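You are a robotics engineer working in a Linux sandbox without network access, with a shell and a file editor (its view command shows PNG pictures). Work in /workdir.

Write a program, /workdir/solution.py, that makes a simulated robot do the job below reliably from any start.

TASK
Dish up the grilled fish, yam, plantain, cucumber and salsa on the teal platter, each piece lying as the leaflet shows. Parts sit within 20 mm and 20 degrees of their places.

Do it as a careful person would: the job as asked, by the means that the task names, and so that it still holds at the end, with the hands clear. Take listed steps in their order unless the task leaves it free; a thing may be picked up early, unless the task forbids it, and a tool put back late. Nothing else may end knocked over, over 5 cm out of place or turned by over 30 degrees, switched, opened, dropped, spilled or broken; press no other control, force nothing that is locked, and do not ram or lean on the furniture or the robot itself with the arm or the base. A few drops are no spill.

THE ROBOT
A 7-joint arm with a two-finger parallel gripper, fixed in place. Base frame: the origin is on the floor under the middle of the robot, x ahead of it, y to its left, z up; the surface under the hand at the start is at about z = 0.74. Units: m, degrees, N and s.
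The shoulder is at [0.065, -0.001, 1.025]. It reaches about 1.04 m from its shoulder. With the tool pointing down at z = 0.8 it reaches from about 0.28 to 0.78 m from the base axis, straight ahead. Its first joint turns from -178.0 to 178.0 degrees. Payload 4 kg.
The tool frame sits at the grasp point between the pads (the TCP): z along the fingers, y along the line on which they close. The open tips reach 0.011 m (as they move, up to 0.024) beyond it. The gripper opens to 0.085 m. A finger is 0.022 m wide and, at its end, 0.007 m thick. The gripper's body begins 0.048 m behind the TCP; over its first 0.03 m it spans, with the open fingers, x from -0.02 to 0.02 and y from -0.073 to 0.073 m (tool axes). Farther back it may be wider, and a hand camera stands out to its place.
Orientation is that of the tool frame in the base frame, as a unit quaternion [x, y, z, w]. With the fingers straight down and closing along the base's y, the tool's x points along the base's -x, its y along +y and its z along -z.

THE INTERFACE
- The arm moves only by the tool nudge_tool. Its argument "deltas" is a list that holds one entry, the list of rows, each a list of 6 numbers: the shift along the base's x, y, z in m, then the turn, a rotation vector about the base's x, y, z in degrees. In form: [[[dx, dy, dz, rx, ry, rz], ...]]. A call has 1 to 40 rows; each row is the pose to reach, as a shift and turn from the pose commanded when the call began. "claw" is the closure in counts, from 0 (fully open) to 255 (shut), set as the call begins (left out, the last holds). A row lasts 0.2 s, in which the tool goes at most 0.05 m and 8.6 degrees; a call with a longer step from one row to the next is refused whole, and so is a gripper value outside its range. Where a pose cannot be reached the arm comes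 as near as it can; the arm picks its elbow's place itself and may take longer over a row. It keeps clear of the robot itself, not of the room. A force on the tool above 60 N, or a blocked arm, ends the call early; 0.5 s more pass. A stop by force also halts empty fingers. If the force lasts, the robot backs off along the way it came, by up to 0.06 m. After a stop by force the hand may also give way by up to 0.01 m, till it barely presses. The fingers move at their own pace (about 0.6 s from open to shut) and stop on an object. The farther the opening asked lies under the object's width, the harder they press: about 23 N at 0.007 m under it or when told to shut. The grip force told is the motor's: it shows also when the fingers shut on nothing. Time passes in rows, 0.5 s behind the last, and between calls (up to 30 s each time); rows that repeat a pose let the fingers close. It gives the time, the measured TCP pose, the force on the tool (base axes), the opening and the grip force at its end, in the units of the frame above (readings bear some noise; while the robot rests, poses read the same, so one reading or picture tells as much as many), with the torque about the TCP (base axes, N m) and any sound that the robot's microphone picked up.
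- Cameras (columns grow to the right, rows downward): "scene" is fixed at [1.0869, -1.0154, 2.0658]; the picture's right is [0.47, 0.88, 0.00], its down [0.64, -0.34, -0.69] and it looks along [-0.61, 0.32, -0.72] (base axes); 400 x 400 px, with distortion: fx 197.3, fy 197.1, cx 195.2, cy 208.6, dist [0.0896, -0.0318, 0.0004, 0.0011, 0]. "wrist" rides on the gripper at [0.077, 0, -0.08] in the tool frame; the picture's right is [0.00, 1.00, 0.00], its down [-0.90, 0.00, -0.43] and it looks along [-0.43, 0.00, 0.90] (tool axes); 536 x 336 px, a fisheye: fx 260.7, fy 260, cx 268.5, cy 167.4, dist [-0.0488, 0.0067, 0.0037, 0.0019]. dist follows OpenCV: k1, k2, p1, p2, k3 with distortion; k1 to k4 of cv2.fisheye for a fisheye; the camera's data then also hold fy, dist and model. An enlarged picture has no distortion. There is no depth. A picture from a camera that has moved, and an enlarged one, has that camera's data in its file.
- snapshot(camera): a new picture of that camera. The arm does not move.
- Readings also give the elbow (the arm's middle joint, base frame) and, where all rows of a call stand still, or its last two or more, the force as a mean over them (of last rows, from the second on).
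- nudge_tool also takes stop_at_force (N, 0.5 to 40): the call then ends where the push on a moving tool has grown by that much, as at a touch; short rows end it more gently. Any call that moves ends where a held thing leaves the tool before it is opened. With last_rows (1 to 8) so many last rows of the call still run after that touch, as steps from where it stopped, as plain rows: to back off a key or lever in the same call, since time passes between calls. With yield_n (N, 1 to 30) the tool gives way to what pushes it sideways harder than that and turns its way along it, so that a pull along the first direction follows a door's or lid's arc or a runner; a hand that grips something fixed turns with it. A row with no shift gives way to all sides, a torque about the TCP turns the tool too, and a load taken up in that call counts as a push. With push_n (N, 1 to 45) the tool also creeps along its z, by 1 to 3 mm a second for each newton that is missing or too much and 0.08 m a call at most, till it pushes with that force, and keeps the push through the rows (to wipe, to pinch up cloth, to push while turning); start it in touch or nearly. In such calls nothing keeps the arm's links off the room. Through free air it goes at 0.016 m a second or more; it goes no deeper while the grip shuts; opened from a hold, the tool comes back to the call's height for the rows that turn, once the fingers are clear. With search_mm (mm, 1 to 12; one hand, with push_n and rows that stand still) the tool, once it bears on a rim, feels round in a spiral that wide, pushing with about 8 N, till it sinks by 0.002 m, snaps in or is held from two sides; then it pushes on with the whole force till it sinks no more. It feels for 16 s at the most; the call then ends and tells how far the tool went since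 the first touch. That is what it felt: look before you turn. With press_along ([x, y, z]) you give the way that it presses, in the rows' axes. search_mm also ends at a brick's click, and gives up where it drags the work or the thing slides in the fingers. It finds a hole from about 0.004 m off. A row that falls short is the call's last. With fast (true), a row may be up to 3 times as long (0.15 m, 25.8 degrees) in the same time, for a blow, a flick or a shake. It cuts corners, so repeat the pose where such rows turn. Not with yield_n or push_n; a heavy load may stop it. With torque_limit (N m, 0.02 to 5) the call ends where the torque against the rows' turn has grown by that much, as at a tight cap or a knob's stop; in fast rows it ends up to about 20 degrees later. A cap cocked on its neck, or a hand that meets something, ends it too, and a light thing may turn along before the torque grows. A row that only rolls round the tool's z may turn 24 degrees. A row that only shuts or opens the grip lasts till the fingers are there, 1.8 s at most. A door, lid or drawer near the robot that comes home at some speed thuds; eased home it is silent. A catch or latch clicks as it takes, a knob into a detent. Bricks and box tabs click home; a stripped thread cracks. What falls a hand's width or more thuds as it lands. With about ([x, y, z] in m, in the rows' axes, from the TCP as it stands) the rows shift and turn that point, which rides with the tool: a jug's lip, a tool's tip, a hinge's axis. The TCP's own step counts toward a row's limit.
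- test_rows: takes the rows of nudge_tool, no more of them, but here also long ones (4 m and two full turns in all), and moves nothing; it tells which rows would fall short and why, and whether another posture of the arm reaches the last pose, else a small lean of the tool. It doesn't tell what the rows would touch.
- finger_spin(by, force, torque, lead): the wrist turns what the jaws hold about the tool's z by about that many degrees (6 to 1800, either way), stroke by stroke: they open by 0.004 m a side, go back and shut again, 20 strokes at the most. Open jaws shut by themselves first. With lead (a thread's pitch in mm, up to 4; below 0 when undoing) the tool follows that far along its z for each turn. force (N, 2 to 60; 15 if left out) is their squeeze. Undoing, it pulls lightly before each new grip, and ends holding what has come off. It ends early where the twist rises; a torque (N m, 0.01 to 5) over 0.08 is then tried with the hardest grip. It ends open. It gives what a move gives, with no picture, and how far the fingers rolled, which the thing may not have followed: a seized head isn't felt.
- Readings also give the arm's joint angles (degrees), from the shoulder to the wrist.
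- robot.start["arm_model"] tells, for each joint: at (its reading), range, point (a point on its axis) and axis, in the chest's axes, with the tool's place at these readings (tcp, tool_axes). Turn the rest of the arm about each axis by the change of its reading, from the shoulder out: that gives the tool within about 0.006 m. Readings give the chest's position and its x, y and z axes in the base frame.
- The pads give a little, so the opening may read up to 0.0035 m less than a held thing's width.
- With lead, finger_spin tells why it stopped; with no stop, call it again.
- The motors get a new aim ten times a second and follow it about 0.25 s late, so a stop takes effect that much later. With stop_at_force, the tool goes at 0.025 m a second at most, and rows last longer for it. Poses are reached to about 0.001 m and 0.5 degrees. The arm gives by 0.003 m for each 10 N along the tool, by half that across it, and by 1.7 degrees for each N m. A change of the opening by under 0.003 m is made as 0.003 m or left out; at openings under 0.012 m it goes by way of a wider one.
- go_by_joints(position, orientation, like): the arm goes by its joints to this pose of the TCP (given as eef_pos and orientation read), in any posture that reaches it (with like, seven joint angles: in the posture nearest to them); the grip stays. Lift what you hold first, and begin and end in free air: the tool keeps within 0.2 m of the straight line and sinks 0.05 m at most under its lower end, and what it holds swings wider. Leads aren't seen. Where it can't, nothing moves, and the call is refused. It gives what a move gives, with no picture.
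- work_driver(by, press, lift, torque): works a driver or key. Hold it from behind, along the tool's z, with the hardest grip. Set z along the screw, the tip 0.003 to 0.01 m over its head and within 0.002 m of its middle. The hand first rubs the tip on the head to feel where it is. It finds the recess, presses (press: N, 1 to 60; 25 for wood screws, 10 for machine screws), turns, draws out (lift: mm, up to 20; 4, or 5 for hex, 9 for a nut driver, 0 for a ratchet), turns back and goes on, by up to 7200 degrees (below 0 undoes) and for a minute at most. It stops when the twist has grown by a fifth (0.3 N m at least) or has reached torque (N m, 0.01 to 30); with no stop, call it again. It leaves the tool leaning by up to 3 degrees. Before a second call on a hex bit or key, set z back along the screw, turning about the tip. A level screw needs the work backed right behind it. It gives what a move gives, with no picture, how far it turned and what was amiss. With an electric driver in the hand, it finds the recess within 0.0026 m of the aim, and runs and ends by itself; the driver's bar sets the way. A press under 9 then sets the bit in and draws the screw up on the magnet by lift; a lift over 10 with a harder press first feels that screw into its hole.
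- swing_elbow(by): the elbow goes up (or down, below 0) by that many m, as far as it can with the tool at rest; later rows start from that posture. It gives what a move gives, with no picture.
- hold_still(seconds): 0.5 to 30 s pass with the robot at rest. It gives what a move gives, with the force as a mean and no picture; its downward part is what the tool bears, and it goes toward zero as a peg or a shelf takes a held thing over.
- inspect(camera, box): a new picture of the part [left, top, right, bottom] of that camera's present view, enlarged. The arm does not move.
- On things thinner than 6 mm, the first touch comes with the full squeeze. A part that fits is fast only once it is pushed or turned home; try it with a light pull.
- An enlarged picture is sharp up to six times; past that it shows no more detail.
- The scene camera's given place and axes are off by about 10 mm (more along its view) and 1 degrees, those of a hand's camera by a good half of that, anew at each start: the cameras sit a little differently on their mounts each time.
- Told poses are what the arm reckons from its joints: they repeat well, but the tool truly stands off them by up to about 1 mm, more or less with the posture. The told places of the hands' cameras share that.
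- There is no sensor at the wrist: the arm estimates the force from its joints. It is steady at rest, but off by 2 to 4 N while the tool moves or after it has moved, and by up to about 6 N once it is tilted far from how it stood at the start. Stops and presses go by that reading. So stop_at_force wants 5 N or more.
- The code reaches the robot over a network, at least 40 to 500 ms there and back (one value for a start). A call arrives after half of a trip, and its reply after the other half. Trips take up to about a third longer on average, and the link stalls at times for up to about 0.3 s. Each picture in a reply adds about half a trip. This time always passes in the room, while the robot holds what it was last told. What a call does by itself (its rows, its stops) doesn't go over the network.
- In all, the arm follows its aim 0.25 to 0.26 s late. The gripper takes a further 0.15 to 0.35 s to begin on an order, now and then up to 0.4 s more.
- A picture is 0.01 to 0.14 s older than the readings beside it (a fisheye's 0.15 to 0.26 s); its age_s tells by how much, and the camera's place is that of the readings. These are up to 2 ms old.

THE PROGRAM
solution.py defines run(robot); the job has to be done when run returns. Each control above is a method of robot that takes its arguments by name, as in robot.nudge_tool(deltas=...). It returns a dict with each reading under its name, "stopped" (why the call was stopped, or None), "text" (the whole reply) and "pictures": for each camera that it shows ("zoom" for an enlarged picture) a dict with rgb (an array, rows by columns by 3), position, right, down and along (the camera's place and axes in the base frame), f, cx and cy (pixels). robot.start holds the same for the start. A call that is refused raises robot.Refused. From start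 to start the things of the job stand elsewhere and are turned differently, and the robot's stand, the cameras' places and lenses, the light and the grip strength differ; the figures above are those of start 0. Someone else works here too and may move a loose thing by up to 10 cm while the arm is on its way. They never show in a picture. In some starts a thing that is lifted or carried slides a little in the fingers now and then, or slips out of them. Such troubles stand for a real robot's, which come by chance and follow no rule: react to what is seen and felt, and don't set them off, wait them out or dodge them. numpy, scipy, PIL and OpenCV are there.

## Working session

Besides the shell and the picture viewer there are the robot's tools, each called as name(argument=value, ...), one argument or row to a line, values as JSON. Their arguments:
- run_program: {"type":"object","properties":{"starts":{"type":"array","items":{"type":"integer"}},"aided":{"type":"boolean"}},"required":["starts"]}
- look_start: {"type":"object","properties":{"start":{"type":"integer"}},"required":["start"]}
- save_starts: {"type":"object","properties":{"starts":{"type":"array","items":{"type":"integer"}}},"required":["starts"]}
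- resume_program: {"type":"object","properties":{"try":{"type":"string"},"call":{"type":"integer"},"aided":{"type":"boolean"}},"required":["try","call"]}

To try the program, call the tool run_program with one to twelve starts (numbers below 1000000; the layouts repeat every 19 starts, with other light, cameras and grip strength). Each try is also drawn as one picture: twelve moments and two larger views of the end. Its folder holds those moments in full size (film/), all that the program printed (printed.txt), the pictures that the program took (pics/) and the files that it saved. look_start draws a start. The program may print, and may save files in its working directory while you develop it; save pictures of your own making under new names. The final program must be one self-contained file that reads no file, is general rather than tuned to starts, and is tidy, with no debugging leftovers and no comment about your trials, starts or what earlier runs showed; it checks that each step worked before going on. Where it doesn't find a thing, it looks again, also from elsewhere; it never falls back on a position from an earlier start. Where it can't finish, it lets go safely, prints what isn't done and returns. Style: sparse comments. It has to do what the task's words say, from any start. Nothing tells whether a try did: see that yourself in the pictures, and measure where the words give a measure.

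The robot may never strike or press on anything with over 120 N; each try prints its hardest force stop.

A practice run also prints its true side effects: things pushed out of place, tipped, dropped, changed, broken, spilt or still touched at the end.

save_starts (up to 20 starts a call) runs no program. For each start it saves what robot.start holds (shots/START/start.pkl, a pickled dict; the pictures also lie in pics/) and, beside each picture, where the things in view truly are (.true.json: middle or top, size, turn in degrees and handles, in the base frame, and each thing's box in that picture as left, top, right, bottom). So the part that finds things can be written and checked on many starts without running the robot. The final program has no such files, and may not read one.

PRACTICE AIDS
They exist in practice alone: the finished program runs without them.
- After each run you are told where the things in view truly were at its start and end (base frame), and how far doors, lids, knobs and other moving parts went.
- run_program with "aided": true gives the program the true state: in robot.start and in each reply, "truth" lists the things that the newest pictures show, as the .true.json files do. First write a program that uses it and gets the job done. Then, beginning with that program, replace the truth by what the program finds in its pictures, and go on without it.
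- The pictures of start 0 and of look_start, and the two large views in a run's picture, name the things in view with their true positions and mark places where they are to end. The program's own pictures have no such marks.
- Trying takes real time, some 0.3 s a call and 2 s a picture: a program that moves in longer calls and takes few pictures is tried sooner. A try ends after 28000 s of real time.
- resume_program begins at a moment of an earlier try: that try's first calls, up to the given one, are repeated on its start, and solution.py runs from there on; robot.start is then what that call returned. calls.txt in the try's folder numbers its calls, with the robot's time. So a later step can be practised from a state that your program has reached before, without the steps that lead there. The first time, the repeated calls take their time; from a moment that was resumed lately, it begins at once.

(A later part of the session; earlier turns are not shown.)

```bash
cd /workdir; cat > tmp/core.py <<'E'
import numpy as np, pickle, cv2
from scipy.spatial.transform import Rotation as Rot
np.set_printoptions(precision=4, suppress=True, linewidth=200)

def wrap(a, period=360.0):
    return (a + period / 2) % period - period / 2

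def tool_turn(heading, lean):
    return Rot.from_euler('ZYX', [heading, -lean, 180], degrees=True)

def tip_reach(w):
    return 0.011 + np.sqrt(0.057 ** 2 - (w / 2 - 0.005) ** 2) - 0.043

def az(p):
    return np.degrees(np.arctan2(p[1], p[0] - 0.06))

class Arm:
    def __init__(s, robot):
        s.r = robot; s.last = robot.start; s.log = []
        x = s.R.as_matrix()[:, 0]
        h = np.degrees(np.arctan2(x[1], x[0]))
        j = s.last['joint angles']
        est = az(s.p) + j[6]
        s.h = est + wrap(h - est); s.l = 0
    p = property(lambda s: np.array(s.last['eef_pos']))
    R = property(lambda s: Rot.from_quat(s.last['orientation']))
    def say(s, tag):
        L = s.last
        print(tag, L['time'], L['eef_pos'], 'F', L['ft_force'], 'w', L['gripper_width'], L['gripper_force'], 'j', L['joint angles'], L['stopped'], [l for l in L['text'].split('\n') if l.split(':')[0] not in ('time','eef_pos','orientation','ft_force','ft_torque','gripper_width','gripper_force','joint angles','elbow','chest position','chest axes',"joints allow a turn about the tool's z of")])
    def go(s, p, h=None, l=None, step=0.04, tag='', **k):
        h = s.h if h is None else h; l = s.l if l is None else l
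        p = np.array(p, float); p0, h0, l0 = s.p, s.h, s.l
        n = int(max(np.ceil(np.linalg.norm(p - p0) / step), np.ceil(np.hypot(h - h0, l - l0) / 7.5), 1))
        ts = np.arange(1, n + 1) / n
        for c in range(0, n, 20):
            rows = [list(np.r_[p0 + (p - p0) * t - s.p, (tool_turn(h0 + (h - h0) * t, l0 + (l - l0) * t) * s.R.inv()).as_rotvec(degrees=True)]) for t in ts[c:c + 20]]
            s.last = s.r.nudge_tool(deltas=[rows], **k)
        s.h, s.l = h, l
        s.say(tag + ' err %s' % (s.p - p))
        return s.last
    def claw(s, c, rows=1):
        s.last = s.r.nudge_tool(deltas=[[[0] * 6] * rows], claw=int(c)); s.say('claw %d' % c)
    def shot(s, tag, box=None):
        r = s.r.snapshot(camera='wrist') if box is None else s.r.inspect(camera='wrist', box=box)
        s.log.append(dict(tag=tag, pic=list(r['pictures'].values())[0], p=s.p, q=s.last['orientation'], truth=r.get('truth'), w=s.last['gripper_width'], keys=list(r)))
        return r
    def save(s):
        pickle.dump(s.log, open('log.pkl', 'wb'))
E
cat tmp/core.py > solution.py; cat >> solution.py <<'E'

def run(robot):
    a = Arm(robot)
    T = robot.start['truth']
    def get(n): return [t for t in T if t['name'].startswith(n)]
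    pl = np.array(get('teal')[0]['centre'])
    a.go([a.p[0], a.p[1], 1.1])
    h = az(pl)
    a.go([0.06 + 0.36 * np.cos(np.radians(h)), 0.36 * np.sin(np.radians(h)), 1.12], h, 28)
    a.shot('over'); print(a.log[-1]['keys'])
    for c in (30, 60, 100, 140, 180, 220, 0): a.claw(c)
    for name, dh, w, slot in (('grilled', 90, 0.057, (-0.03, 0)), ('salsa', 0, 0.058, (0.112, 0)), ('cucu', 0, 0.034, (0.06, 0.07)), ('plant', 90, 0.029, (0, -0.09)), ('yam', 0, 0.047, (0, 0.09))):
        t = get(name)[0]; c = np.array(t['centre']); floor = t['foot_top_z'][0]
        h = t['yaw'] if dh else az(c)
        h = az(c) + wrap(h - az(c), 180)
        a.go([c[0], c[1], 0.92], h, 0, tag=name, claw=0)
        a.shot(name + ' hover'); a.shot(name + ' hoverz', [168, 60, 368, 260])
        z = floor + 0.004 + tip_reach(w - 0.005)
        a.go([c[0], c[1], z + 0.04], claw=int(255 * (1 - (w + 0.018) / 0.085)))
        a.go([c[0], c[1], z], stop_at_force=6)
        a.shot(name + ' low')
        for d in (0.006, 0.002, -0.002, -0.006):
            a.claw(255 * (1 - (w + d) / 0.085), 3)
        a.go([c[0], c[1], z + 0.1])
        a.shot(name + ' held'); a.shot(name + ' heldz', [148, 96, 388, 336])
        ya = np.radians(get('teal')[0]['yaw']); M = np.array([[np.cos(ya), -np.sin(ya)], [np.sin(ya), np.cos(ya)]])
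        q = pl[:2] + M @ slot
        a.go([q[0], q[1], z + 0.1])
        a.go([q[0], q[1], z + 0.02])
        a.go([q[0], q[1], z - 0.01], stop_at_force=5)
        a.claw(255 * (1 - (w + 0.008) / 0.085), 3)
        a.go([q[0], q[1], 0.92])
        a.shot(name + ' placed')
    a.save()
E
```

```text
(no output)
```

run_program(
  starts=[1],
  aided=true,
)

```text
start 1: the program ran to its end; ended at 165 s after 105 calls; force stops 0; side effects: none; picture: runs/005_start1/film.png
truly, at the start (base frame, m): teal platter middle [0.43, 0.302, 0.749], turned -37.0 degrees; grilled fish middle [0.719, 0.13, 0.755], turned -45.0 degrees; grilled fish middle [0.662, 0.073, 0.755], turned -45.0 degrees; yam slice middle [0.221, 0.583, 0.753], turned -82.0 degrees; yam slice middle [0.398, 0.651, 0.749], turned -119.0 degrees; yam slice middle [0.121, 0.676, 0.749], turned -125.0 degrees; yam slice middle [0.261, 0.507, 0.753], turned -31.0 degrees; plantain slice middle [0.113, 0.536, 0.752], turned 45.0 degrees; plantain slice middle [0.17, 0.498, 0.752], turned -42.0 degrees; plantain slice middle [0.201, 0.448, 0.752], turned 45.0 degrees; plantain slice middle [0.077, 0.46, 0.752], turned -125.0 degrees; plantain slice middle [0.136, 0.415, 0.752], turned -45.0 degrees; cucumber slice middle [0.646, -0.014, 0.752], turned -45.0 degrees; cucumber slice middle [0.615, -0.061, 0.752], turned 97.0 degrees; salsa pot middle [0.537, -0.009, 0.765], turned -22.0 degrees; fish platter leaflet middle [0.676, 0.461, 0.873], turned -46.0 degrees
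truly, at the end (base frame, m): teal platter middle [0.43, 0.302, 0.749], turned -37.0 degrees; grilled fish middle [0.406, 0.32, 0.757], turned -44.0 degrees; grilled fish middle [0.663, 0.074, 0.755], turned -45.0 degrees; yam slice middle [0.483, 0.373, 0.755], turned -82.0 degrees; yam slice middle [0.398, 0.651, 0.749], turned -119.0 degrees; yam slice middle [0.121, 0.676, 0.749], turned -125.0 degrees; yam slice middle [0.261, 0.507, 0.753], turned -31.0 degrees; plantain slice middle [0.376, 0.231, 0.754], turned 45.0 degrees; plantain slice middle [0.17, 0.498, 0.752], turned -42.0 degrees; plantain slice middle [0.201, 0.448, 0.752], turned 45.0 degrees; plantain slice middle [0.077, 0.46, 0.752], turned -125.0 degrees; plantain slice middle [0.136, 0.415, 0.752], turned -45.0 degrees; cucumber slice middle [0.52, 0.322, 0.754], turned -46.0 degrees; salsa pot middle [0.52, 0.235, 0.767], turned -24.0 degrees; fish platter leaflet middle [0.676, 0.461, 0.873], turned -46.0 degrees; white tray middle [0.182, 0.518, 0.746], turned -45.0 degrees
8.2, -6.2] None ['mean force: [-0.21, -0.92, -0.63]']
 err [-0.0001 -0.0003  0.0007] 134.2 [0.3757, 0.2298, 0.9207] F [0.8, -0.4, 0.6] w 0.0376 0.1 j [21.4, 20.7, -18.9, 107.7, 8.3, 52.5, 0.3] None []
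yam err [ 0.0012 -0.0001  0.0004] 138.3 [0.2222, 0.5829, 0.9204] F [-1.8, -0.3, 1.3] w 0.0847 0.2 j [64.1, 48.6, -23.9, 58.9, 18.4, 76.2, -10.6] None []
 err [-0.0006  0.0002  0.0003] 141.6 [0.2204, 0.5832, 0.811] F [-1.0, -0.6, 0.5] w 0.0648 0.0 j [64.1, 54.9, -22.0, 67.4, 20.2, 61.4, -12.7] None []
 err [-0.0003 -0.0008 -0.0006] 144.1 [0.2207, 0.5822, 0.7701] F [1.1, -0.2, -0.1] w 0.0648 0.0 j [64.5, 57.7, -20.9, 69.5, 21.4, 56.2, -13.2] None []
claw 96 146.5 [0.2208, 0.5827, 0.7707] F [1.1, -0.2, -0.2] w 0.0528 0.0 j [64.5, 57.7, -21.0, 69.5, 21.4, 56.2, -13.2] None ['mean force: [1.03, -0.24, -0.16]']
claw 108 148.0 [0.2208, 0.5827, 0.7707] F [1.0, -0.3, -0.1] w 0.0488 0.0 j [64.5, 57.7, -21.0, 69.5, 21.4, 56.2, -13.2] None ['mean force: [1.05, -0.22, -0.13]']
claw 120 149.4 [0.2208, 0.5827, 0.7707] F [1.0, -0.3, 0.0] w 0.0467 5.7 j [64.5, 57.7, -21.0, 69.5, 21.4, 56.2, -13.2] None ['mean force: [1.01, -0.27, -0.04]']
claw 131 151.4 [0.2208, 0.5827, 0.7708] F [0.9, -0.4, 0.0] w 0.0467 18.4 j [64.5, 57.7, -21.0, 69.5, 21.4, 56.2, -13.2] None ['mean force: [1.06, -0.28, 0.08]']
 err [-0.0004 -0.0003 -0.0008] 152.8 [0.2206, 0.5827, 0.8699] F [-0.1, 0.5, -0.2] w 0.0467 17.7 j [64.5, 50.9, -22.4, 63.7, 18.7, 68.8, -11.5] None []
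 err [0.0007 0.0007 0.0001] 156.5 [0.4849, 0.3746, 0.8708] F [-0.2, 1.1, 0.3] w 0.0467 18.3 j [28.1, 46.3, -25.0, 74.2, 19.4, 63.7, 19.6] None []
 err [ 0.0002 -0.0002  0.0002] 157.9 [0.4844, 0.3737, 0.7909] F [-1.0, 0.0, -0.6] w 0.0467 18.6 j [29.5, 52.0, -22.3, 78.8, 22.2, 53.3, 17.2] None []
 err [-0.0006 -0.0007  0.0122] 159.9 [0.4836, 0.3732, 0.7729] F [-1.0, -0.1, -0.5] w 0.0467 18.5 j [29.8, 53.5, -21.7, 79.5, 22.7, 51.2, 16.8] stopped in row 1: the force on the tool changed by as much as was asked; the commanded pose now lies on the row's line, as far along as the tool got ["stopped in row 1: the force on the tool changed by as much as was asked; the commanded pose now lies on the row's line, as far along as the tool got"]
claw 90 161.6 [0.4837, 0.3732, 0.7729] F [-1.0, 0.0, -0.7] w 0.0557 0.1 j [29.8, 53.5, -21.7, 79.5, 22.7, 51.2, 16.8] None ['mean force: [-0.91, -0.11, -0.74]']
 err [-0.0004  0.0007 -0.0007] 164.0 [0.4838, 0.3746, 0.9193] F [-0.5, -1.1, 0.9] w 0.0557 0.1 j [28.5, 43.5, -25.2, 69.9, 17.7, 70.8, 21.1] None []
```

```bash
cd /workdir/runs/005_start1; cut -c1-175 printed.txt | sed 's/None \[.*//' | head -72; python3 -c "
import pickle
from PIL import Image
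L=pickle.load(open('log.pkl','rb'))
W=Image.new('RGB',(1800,1500))
for i,e in enumerate(L[1:]):
    im=Image.fromarray(e['pic']['rgb']); k=i%6
    im=im.resize((300,300)) if im.size[1]>400 else im.crop((100,0,436,336)).resize((300,300))
    W.paste(im,(300*k,300*(i//6)))
W.save('/workdir/tmp/l.png')"
```

```text
 err [ 0.0004  0.     -0.0002] 0.9 [0.4506, 0.2705, 1.0998] F [-0.2, -0.8, 0.9] w 0.0851 0.0 j [25.8, 23.2, -14.4, 68.0, 5.6, 89.4, 140.9] 
 err [-0.0005  0.0001  0.0004] 5.7 [0.3384, 0.2277, 1.1204] F [1.7, 0.3, -0.5] w 0.0851 0.1 j [22.0, -13.6, -12.3, 110.7, -6.1, 54.6, 7.1] 
['stopped', 'text', 'taken', 'truth', 'pictures']
claw 30 7.7 [0.3387, 0.2279, 1.1203] F [1.6, 0.0, -0.8] w 0.0752 0.0 j [21.8, -13.6, -12.6, 110.6, -5.9, 54.6, 6.5] 
claw 60 9.2 [0.3387, 0.2279, 1.1203] F [1.6, 0.0, -0.7] w 0.0652 0.1 j [21.8, -13.6, -12.6, 110.6, -5.9, 54.6, 6.5] 
claw 100 10.6 [0.3387, 0.2279, 1.1203] F [1.5, 0.0, -0.7] w 0.0521 0.1 j [21.8, -13.6, -12.6, 110.6, -5.9, 54.6, 6.5] 
claw 140 12.1 [0.3387, 0.2279, 1.1203] F [1.5, 0.0, -0.8] w 0.038 0.1 j [21.8, -13.6, -12.6, 110.6, -5.9, 54.6, 6.5] 
claw 180 13.6 [0.3387, 0.2279, 1.1203] F [1.5, 0.0, -0.8] w 0.0253 0.0 j [21.8, -13.6, -12.6, 110.6, -5.9, 54.6, 6.5] 
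claw 220 15.0 [0.3387, 0.2279, 1.1203] F [1.5, -0.1, -0.7] w 0.0112 0.0 j [21.8, -13.6, -12.6, 110.6, -5.9, 54.6, 6.5] 
claw 0 17.1 [0.3387, 0.2279, 1.1203] F [1.6, 0.0, -0.9] w 0.0851 0.1 j [21.8, -13.6, -12.6, 110.6, -5.9, 54.6, 6.5] 
grilled err [ 0.0004 -0.0004  0.0003] 20.3 [0.7194, 0.1296, 0.9203] F [-1.4, -0.5, 1.1] w 0.0851 0.1 j [10.9, 58.2, 0.2, 34.9, -0.6, 86.8, -55.6] 
 err [-0.0008 -0.0001 -0.0004] 23.1 [0.7182, 0.1299, 0.8086] F [0.4, 0.1, -0.4] w 0.0752 0.2 j [11.2, 62.5, 0.5, 46.2, -0.5, 71.4, -55.5] 
 err [-0.0004  0.     -0.0002] 25.6 [0.7186, 0.13, 0.7688] F [-2.1, 0.7, 0.2] w 0.0752 0.0 j [11.3, 65.1, 0.7, 47.9, -0.8, 66.9, -55.9] 
claw 66 27.9 [0.7187, 0.1299, 0.7693] F [-2.2, 0.7, 0.2] w 0.0633 0.0 j [11.3, 65.1, 0.7, 48.0, -0.8, 66.9, -55.9] 
claw 78 29.5 [0.7187, 0.1299, 0.7693] F [-2.2, 0.7, 0.1] w 0.0593 0.0 j [11.3, 65.1, 0.7, 48.0, -0.8, 66.9, -55.9] 
claw 90 31.3 [0.7187, 0.1299, 0.7694] F [-2.3, 0.8, 0.5] w 0.0557 0.4 j [11.3, 65.1, 0.7, 47.9, -0.8, 66.9, -55.9] 
claw 102 33.1 [0.7191, 0.1304, 0.7698] F [-1.8, 1.1, 0.9] w 0.0528 7.0 j [11.3, 65.1, 0.7, 47.8, -0.8, 67.0, -55.9] 
 err [ 0.0003 -0.0002 -0.0007] 34.6 [0.7193, 0.1298, 0.8683] F [-1.0, 0.2, -1.5] w 0.0528 7.0 j [11.5, 59.5, 1.1, 41.5, -0.7, 78.9, -55.5] 
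 err [-0.     -0.0003  0.0001] 38.5 [0.406, 0.3198, 0.8691] F [-0.3, -0.1, -1.2] w 0.0528 7.0 j [42.5, 32.8, -0.1, 96.6, 0.0, 50.5, -87.9] 
 err [ 0.0002  0.0003 -0.0004] 40.0 [0.4062, 0.3204, 0.7886] F [-0.2, 0.3, -1.5] w 0.0528 6.7 j [42.5, 40.8, 0.1, 100.5, -0.3, 38.7, -87.0] 
 err [-0.0001 -0.0003  0.0123] 41.9 [0.4059, 0.3198, 0.7713] F [0.0, 0.2, -0.1] w 0.0528 6.3 j [42.5, 42.6, 0.1, 101.1, -0.5, 36.2, -86.8] stopped in row 1: the force on the t
claw 60 43.7 [0.4058, 0.3203, 0.7715] F [0.5, -0.2, 0.1] w 0.0652 0.1 j [43.2, 42.6, 0.6, 101.1, -0.2, 36.2, -87.4] 
 err [-0.0008 -0.0008  0.0003] 45.5 [0.4052, 0.3193, 0.9203] F [-1.0, -0.7, -0.5] w 0.0652 0.0 j [43.2, 28.6, 1.1, 92.9, -0.8, 58.3, -87.1] 
salsa err [ 0.0011  0.0001 -0.0001] 48.6 [0.5381, -0.0089, 0.9199] F [-0.3, 2.0, -1.5] w 0.0851 0.2 j [-4.4, 29.9, -4.9, 91.0, 2.8, 59.2, -2.3] 
 err [-0.0004  0.0011 -0.0002] 51.1 [0.5366, -0.0079, 0.8086] F [0.6, -2.0, 0.5] w 0.076 0.0 j [-3.4, 39.3, -3.8, 98.6, 3.9, 42.3, -3.5] 
 err [-0.0003  0.0002  0.0001] 53.5 [0.5367, -0.0088, 0.7689] F [0.3, -1.0, 1.1] w 0.076 0.0 j [-3.3, 43.5, -3.3, 99.8, 4.2, 36.7, -3.6] 
claw 63 55.9 [0.5378, -0.0095, 0.7704] F [-0.7, -1.3, 3.6] w 0.0644 1.1 j [-3.1, 43.4, -3.1, 99.8, 4.3, 36.9, -3.8] 
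claw 74 57.3 [0.5379, -0.0109, 0.7716] F [-1.6, -2.8, 4.3] w 0.0608 1.6 j [-3.2, 43.5, -3.1, 99.3, 4.3, 37.6, -3.8] 
claw 87 59.2 [0.5374, -0.0108, 0.7722] F [0.2, -3.1, 4.6] w 0.0572 4.1 j [-3.1, 43.1, -3.1, 99.8, 4.5, 36.9, -3.6] 
claw 98 61.0 [0.5376, -0.0111, 0.7723] F [-0.8, -4.1, 5.2] w 0.0572 18.1 j [-3.2, 43.2, -3.1, 99.5, 4.4, 37.4, -3.6] 
 err [-0.001   0.0012 -0.0033] 62.4 [0.536, -0.0078, 0.8655] F [0.0, 0.6, -1.6] w 0.0572 17.5 j [-5.3, 34.0, -6.2, 95.6, 4.3, 50.7, -3.5] 
 err [ 0.0002  0.0003 -0.0004] 65.8 [0.5196, 0.2349, 0.8684] F [1.6, -0.3, -3.0] w 0.0572 17.4 j [23.6, 38.1, -5.4, 86.9, 4.0, 55.2, -31.7] 
 err [0.0001 0.0001 0.0009] 67.1 [0.5195, 0.2347, 0.7897] F [0.0, 0.7, -1.0] w 0.0572 17.3 j [23.9, 44.8, -4.8, 91.1, 4.7, 44.0, -31.6] 
 err [0.0002 0.     0.0156] 68.9 [0.5196, 0.2346, 0.7744] F [1.9, 1.2, -0.2] w 0.0572 17.8 j [24.2, 46.5, -4.5, 90.9, 4.8, 42.9, -31.8] stopped in row 1: the force on the tool
claw 56 70.5 [0.5196, 0.2345, 0.7744] F [1.6, 1.1, -0.3] w 0.0663 0.1 j [24.2, 46.5, -4.5, 90.9, 4.8, 42.9, -31.8] 
 err [ 0.0001  0.0002 -0.0009] 72.9 [0.5195, 0.2348, 0.9191] F [0.1, -1.4, -1.3] w 0.0663 0.2 j [23.9, 34.4, -5.2, 83.1, 3.3, 62.6, -31.0] 
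cucu err [-0.0001  0.0014  0.0011] 76.4 [0.6459, -0.0126, 0.9211] F [-0.6, -1.9, 0.4] w 0.0851 0.1 j [-3.1, 43.3, -3.5, 65.6, 2.5, 71.1, -1.2] 
 err [ 0.0001 -0.0009  0.0003] 79.6 [0.6461, -0.0149, 0.8125] F [-0.2, 1.5, -1.0] w 0.0524 0.0 j [-3.1, 50.5, -3.0, 72.4, 2.7, 57.4, -1.6] 
 err [-0.0001 -0.0006 -0.0002] 82.1 [0.6459, -0.0146, 0.772] F [0.4, -1.8, -0.6] w 0.0524 0.0 j [-2.7, 53.7, -2.5, 74.3, 3.0, 52.2, -2.0] 
claw 135 84.6 [0.6461, -0.0145, 0.7724] F [0.3, -1.7, -0.4] w 0.0405 0.0 j [-2.7, 53.6, -2.5, 74.3, 3.0, 52.2, -2.0] 
claw 147 86.5 [0.6461, -0.0145, 0.7724] F [0.6, -1.8, -0.7] w 0.0365 0.1 j [-2.7, 53.6, -2.5, 74.3, 3.0, 52.2, -2.0] 
claw 159 88.1 [0.6461, -0.0145, 0.7725] F [0.6, -1.8, -0.3] w 0.0329 1.9 j [-2.7, 53.6, -2.5, 74.3, 3.0, 52.2, -2.0] 
claw 171 90.0 [0.6461, -0.0146, 0.7727] F [0.4, -1.9, -0.2] w 0.0315 12.6 j [-2.7, 53.6, -2.6, 74.3, 3.0, 52.2, -2.0] 
 err [-0.0003  0.0001 -0.0023] 92.2 [0.6457, -0.0139, 0.8699] F [1.6, 0.4, -0.2] w 0.0315 12.6 j [-3.3, 46.2, -3.2, 69.7, 2.1, 64.2, -1.2] 
 err [ 0.0004 -0.0004  0.0013] 96.7 [0.5204, 0.3214, 0.8735] F [0.8, -2.1, -0.1] w 0.0315 13.2 j [33.6, 42.9, -2.3, 75.8, 2.0, 61.5, -37.8] 
 err [-0.      0.0006  0.0004] 98.8 [0.52, 0.3224, 0.7926] F [-1.3, -1.3, -1.2] w 0.0315 12.9 j [33.1, 49.2, -3.5, 79.9, 3.7, 51.0, -39.3] 
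 err [0.0002 0.0003 0.0124] 100.8 [0.5202, 0.3221, 0.7746] F [-1.7, -0.7, 1.1] w 0.0315 13.0 j [32.5, 50.6, -3.8, 81.0, 3.4, 48.2, -38.8] stopped in row 1: the force on the to
claw 129 102.6 [0.5202, 0.3222, 0.7746] F [-1.8, -0.6, 1.1] w 0.042 0.1 j [32.6, 50.6, -3.8, 80.9, 3.4, 48.2, -38.8] 
 err [-0.0001 -0.001  -0.0001] 104.2 [0.5199, 0.3208, 0.9199] F [-1.3, 0.0, 1.4] w 0.042 0.1 j [32.9, 40.0, -3.8, 72.2, 2.8, 68.0, -38.4] 
plant err [-0.0005  0.0012  0.0001] 108.1 [0.1125, 0.5372, 0.9201] F [0.3, -0.8, 0.3] w 0.0847 0.0 j [74.9, 38.7, -16.9, 76.6, 11.4, 66.7, -47.8] 
 err [ 0.0001 -0.0004  0.0002] 110.6 [0.1131, 0.5356, 0.8128] F [-0.3, 0.2, -0.1] w 0.0467 0.0 j [75.5, 46.0, -14.9, 84.6, 13.4, 51.0, -49.4] 
 err [ 0.0003 -0.0007  0.0005] 113.0 [0.1133, 0.5353, 0.7731] F [-1.3, -0.1, 1.4] w 0.0467 0.1 j [76.5, 49.5, -13.5, 86.0, 14.6, 46.1, -50.5] 
claw 149 115.7 [0.1132, 0.5357, 0.7723] F [-1.6, 0.0, 1.6] w 0.0359 0.0 j [76.5, 49.6, -13.5, 86.0, 14.6, 46.0, -50.5] 
claw 162 117.5 [0.1132, 0.5357, 0.7723] F [-1.6, 0.0, 1.5] w 0.0308 0.0 j [76.5, 49.6, -13.5, 86.0, 14.6, 46.0, -50.5] 
claw 174 118.9 [0.1132, 0.5357, 0.7723] F [-1.6, 0.0, 1.6] w 0.0289 6.3 j [76.5, 49.6, -13.5, 86.0, 14.6, 46.0, -50.5] 
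claw 186 120.8 [0.1132, 0.5357, 0.7723] F [-1.8, -0.2, 1.7] w 0.0289 22.0 j [76.5, 49.6, -13.5, 86.0, 14.6, 46.0, -50.5] 
 err [ 0.      0.0003 -0.0007] 123.0 [0.113, 0.5363, 0.8719] F [-0.3, 0.9, -0.2] w 0.0289 22.0 j [75.2, 41.5, -15.7, 80.8, 11.8, 59.4, -48.1] 
 err [-0.0001 -0.0002  0.    ] 127.1 [0.3757, 0.2299, 0.8726] F [-0.1, 0.1, -0.7] w 0.0289 22.3 j [22.6, 25.4, -17.8, 111.7, 10.7, 44.2, -1.3] 
 err [ 0.0001 -0.0001 -0.0005] 128.5 [0.3759, 0.23, 0.7921] F [-2.5, -2.7, -0.2] w 0.0289 22.0 j [26.1, 35.0, -13.6, 115.8, 15.2, 31.1, -5.4] 
 err [-0.0005  0.0004  0.0112] 130.5 [0.3753, 0.2305, 0.7738] F [-0.3, -1.3, 0.0] w 0.0289 21.8 j [27.1, 37.3, -12.4, 116.3, 16.0, 28.2, -6.2] stopped in row 1: the force on t
claw 144 132.3 [0.3755, 0.2305, 0.7738] F [-0.1, -0.9, -0.7] w 0.0376 0.0 j [27.1, 37.3, -12.4, 116.3, 16.0, 28.2, -6.2] 
 err [-0.0001 -0.0003  0.0007] 134.2 [0.3757, 0.2298, 0.9207] F [0.8, -0.4, 0.6] w 0.0376 0.1 j [21.4, 20.7, -18.9, 107.7, 8.3, 52.5, 0.3] 
yam err [ 0.0012 -0.0001  0.0004] 138.3 [0.2222, 0.5829, 0.9204] F [-1.8, -0.3, 1.3] w 0.0847 0.2 j [64.1, 48.6, -23.9, 58.9, 18.4, 76.2, -10.6] 
 err [-0.0006  0.0002  0.0003] 141.6 [0.2204, 0.5832, 0.811] F [-1.0, -0.6, 0.5] w 0.0648 0.0 j [64.1, 54.9, -22.0, 67.4, 20.2, 61.4, -12.7] 
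 err [-0.0003 -0.0008 -0.0006] 144.1 [0.2207, 0.5822, 0.7701] F [1.1, -0.2, -0.1] w 0.0648 0.0 j [64.5, 57.7, -20.9, 69.5, 21.4, 56.2, -13.2] 
claw 96 146.5 [0.2208, 0.5827, 0.7707] F [1.1, -0.2, -0.2] w 0.0528 0.0 j [64.5, 57.7, -21.0, 69.5, 21.4, 56.2, -13.2] 
claw 108 148.0 [0.2208, 0.5827, 0.7707] F [1.0, -0.3, -0.1] w 0.0488 0.0 j [64.5, 57.7, -21.0, 69.5, 21.4, 56.2, -13.2] 
claw 120 149.4 [0.2208, 0.5827, 0.7707] F [1.0, -0.3, 0.0] w 0.0467 5.7 j [64.5, 57.7, -21.0, 69.5, 21.4, 56.2, -13.2] 
claw 131 151.4 [0.2208, 0.5827, 0.7708] F [0.9, -0.4, 0.0] w 0.0467 18.4 j [64.5, 57.7, -21.0, 69.5, 21.4, 56.2, -13.2] 
 err [-0.0004 -0.0003 -0.0008] 152.8 [0.2206, 0.5827, 0.8699] F [-0.1, 0.5, -0.2] w 0.0467 17.7 j [64.5, 50.9, -22.4, 63.7, 18.7, 68.8, -11.5] 
 err [0.0007 0.0007 0.0001] 156.5 [0.4849, 0.3746, 0.8708] F [-0.2, 1.1, 0.3] w 0.0467 18.3 j [28.1, 46.3, -25.0, 74.2, 19.4, 63.7, 19.6] 
 err [ 0.0002 -0.0002  0.0002] 157.9 [0.4844, 0.3737, 0.7909] F [-1.0, 0.0, -0.6] w 0.0467 18.6 j [29.5, 52.0, -22.3, 78.8, 22.2, 53.3, 17.2] 
```

View /workdir/tmp/l.png

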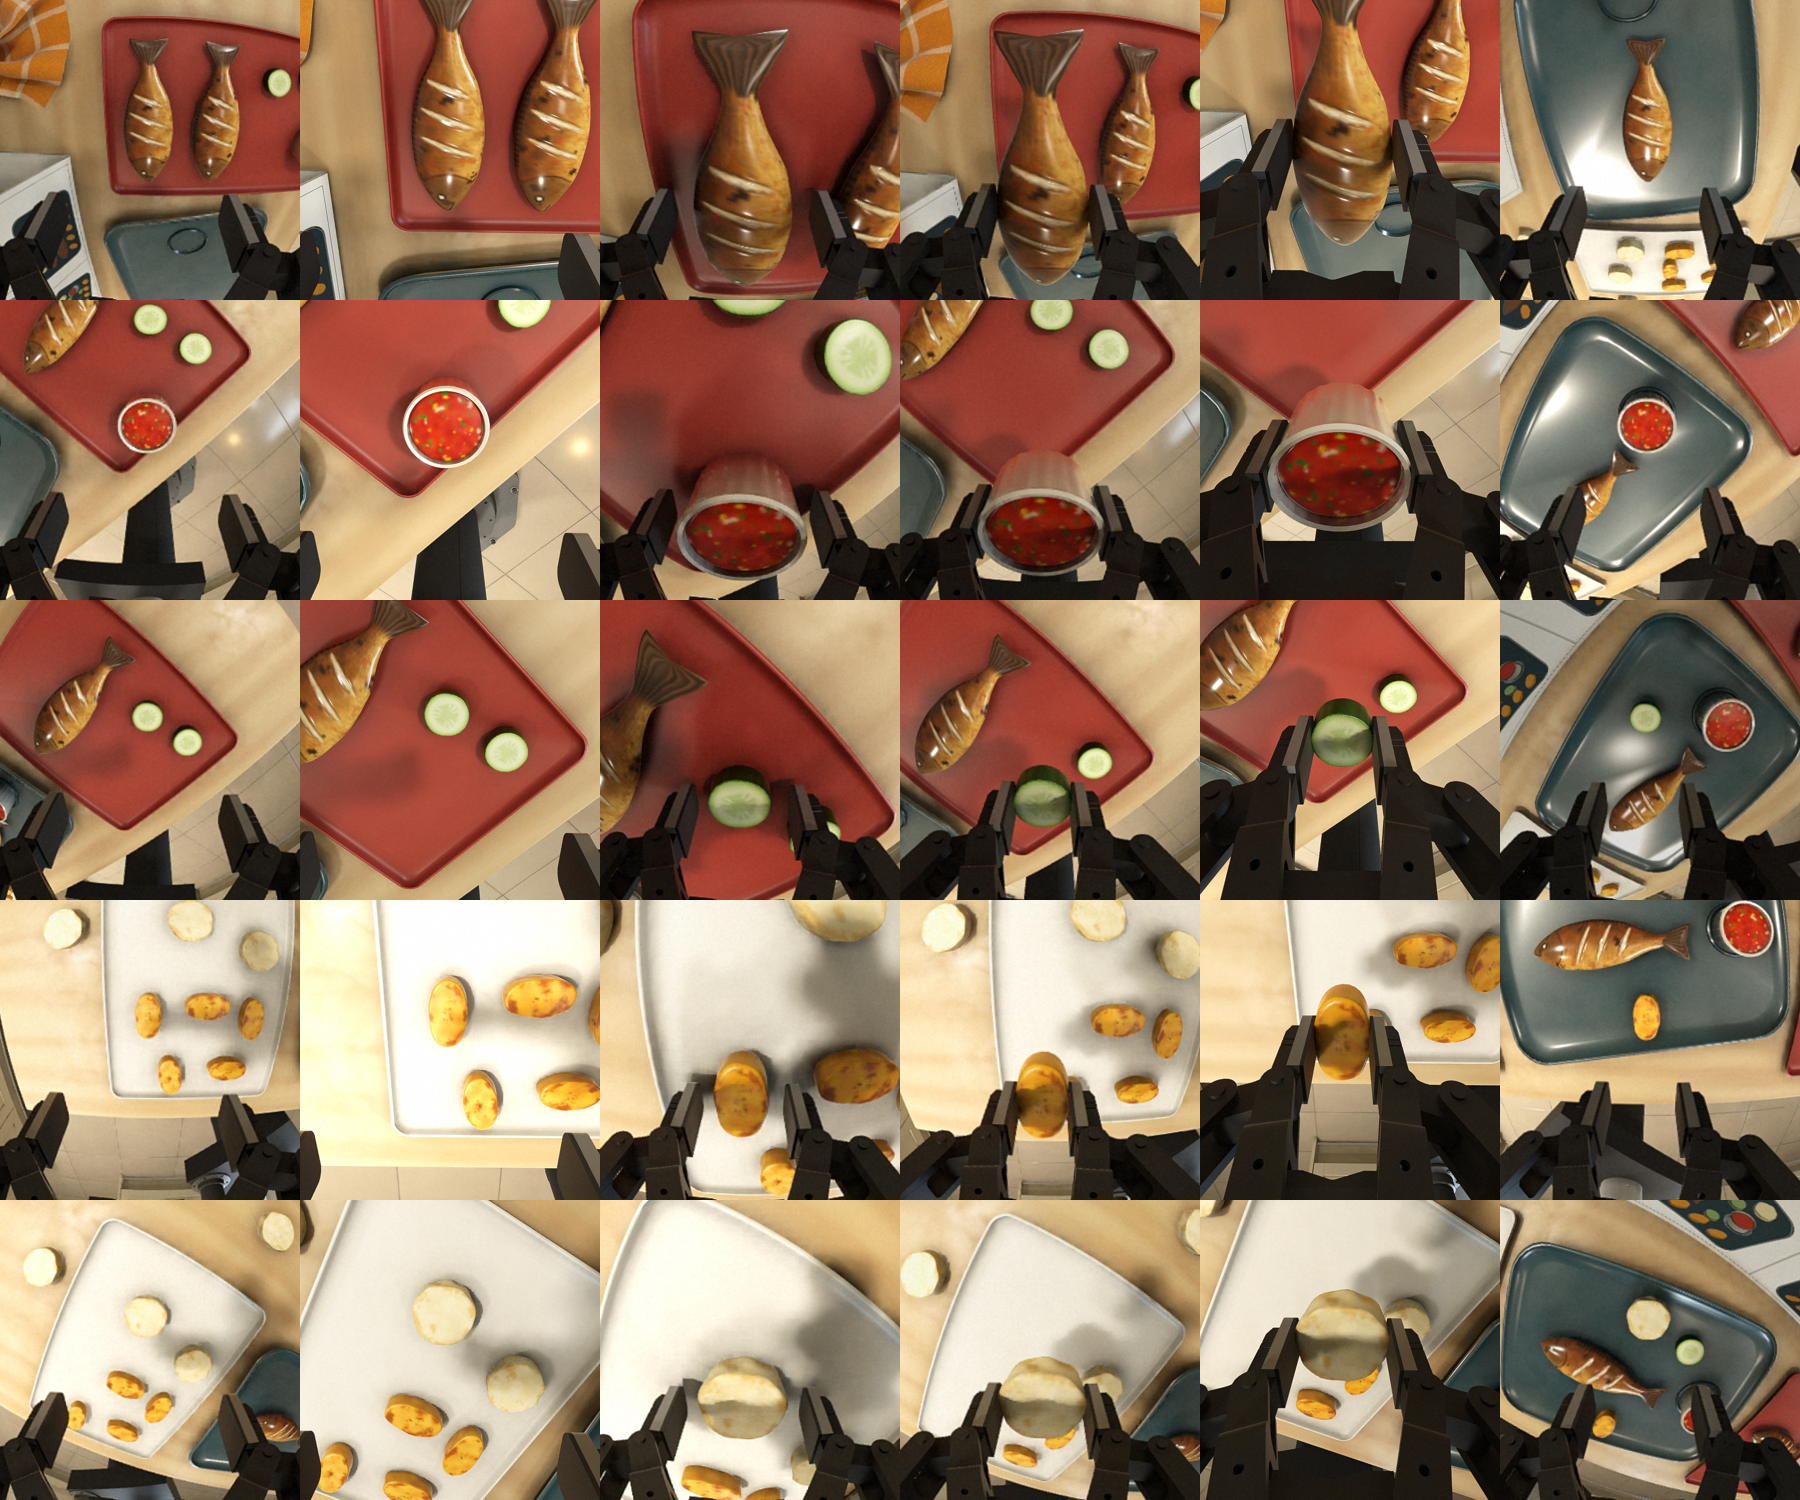

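```bash
cd /workdir; sed -i 's/^        s.say(tag + /        if tag: s.say(tag + /; s/rows = \[list(np.r_\[p0 + (p - p0) \* t - s.p\(.*\)for t in ts\[c:c + 20\]\]/rows = [list(np.r_[p0 + (p - p0) * t - s.p\1for t in ts[c:c + 20]]; rows += rows[-1:]/' tmp/core.py; cat tmp/core.py > solution.py; cat >> solution.py <<'E'

def polar(r, h, z): return np.array([0.06 + r * np.cos(np.radians(h)), r * np.sin(np.radians(h)), z])

def run(robot):
    a = Arm(robot)
    rng = np.random.default_rng(int(abs(a.p[0]) * 1e4 + robot.start['pictures']['wrist']['rgb'].sum()))
    known = {}
    def note(T):
        for t in T: known[(t['name'], tuple(t['centre']))] = t
    note(robot.start['truth'])
    def get(n): return [t for t in known.values() if t['name'].startswith(n)]
    pl = np.array(get('teal')[0]['centre'])
    a.go([a.p[0], a.p[1], 1.12])
    h = az(pl)
    for d in (42, 5, -32):
        a.go(polar(0.49, h + d, 1.14), h + d, 31); note(a.shot('over')['truth'])
    a.go(polar(0.49, h, 1.16), h, 58); note(a.shot('leaf')['truth'])
    lf = get('fish platter')[0]; ya = np.radians(lf['yaw'])
    c = np.array(lf['centre']) + np.array([np.cos(ya) * 0.11, np.sin(ya) * 0.11, -0.06]) + np.array([np.sin(ya), -np.cos(ya), 0]) * 0.045
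    P = a.log[-1]['pic']; v = np.array([P['right'], P['down'], P['along']]) @ (c - P['position'])
    u = cv2.fisheye.projectPoints(v[None, None], np.zeros(3), np.zeros(3), np.array([[P['f'], 0, P['cx']], [0, P['fy'], P['cy']], [0, 0, 1]]), P['dist'])[0].ravel()
    a.shot('leafz', [int(max(0, u[0] - 62)), int(max(0, u[1] - 55)), int(u[0] + 62), int(u[1] + 55)])
    a.go([pl[0], pl[1], 1.05], h, 20); a.shot('platter')
    for name in ('grilled', 'salsa', 'cucu', 'plant', 'plant', 'yam', 'yam', 'yam'):
        ts = get(name); t = ts[rng.integers(len(ts))]
        if name == 'yam': known.pop((t['name'], tuple(t['centre'])))
        c = np.array(t['centre']); r = np.hypot(c[0] - .06, c[1])
        lean = max(0, np.degrees(np.arcsin(np.clip((r - 0.68) / 0.31, 0, 1))))
        hh = az(c) + (rng.uniform(-90, 90) if lean == 0 else 0)
        a.go([a.p[0], a.p[1], max(a.p[2], 0.95)])
        if abs(wrap(az(c) - az(a.p))) > 20: a.go(polar(0.5, az(a.p), 0.98)); a.go(polar(0.5, az(c), 0.98), hh, lean)
        a.go(np.r_[c[:2], 0.77] - 0.15 * tool_turn(hh, lean).as_matrix()[:, 2], hh, lean); a.shot('hover ' + name)
    a.say('end')
    pickle.dump(dict(log=a.log, start=robot.start), open('log.pkl', 'wb'))
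E
```

```text
(no output)
```

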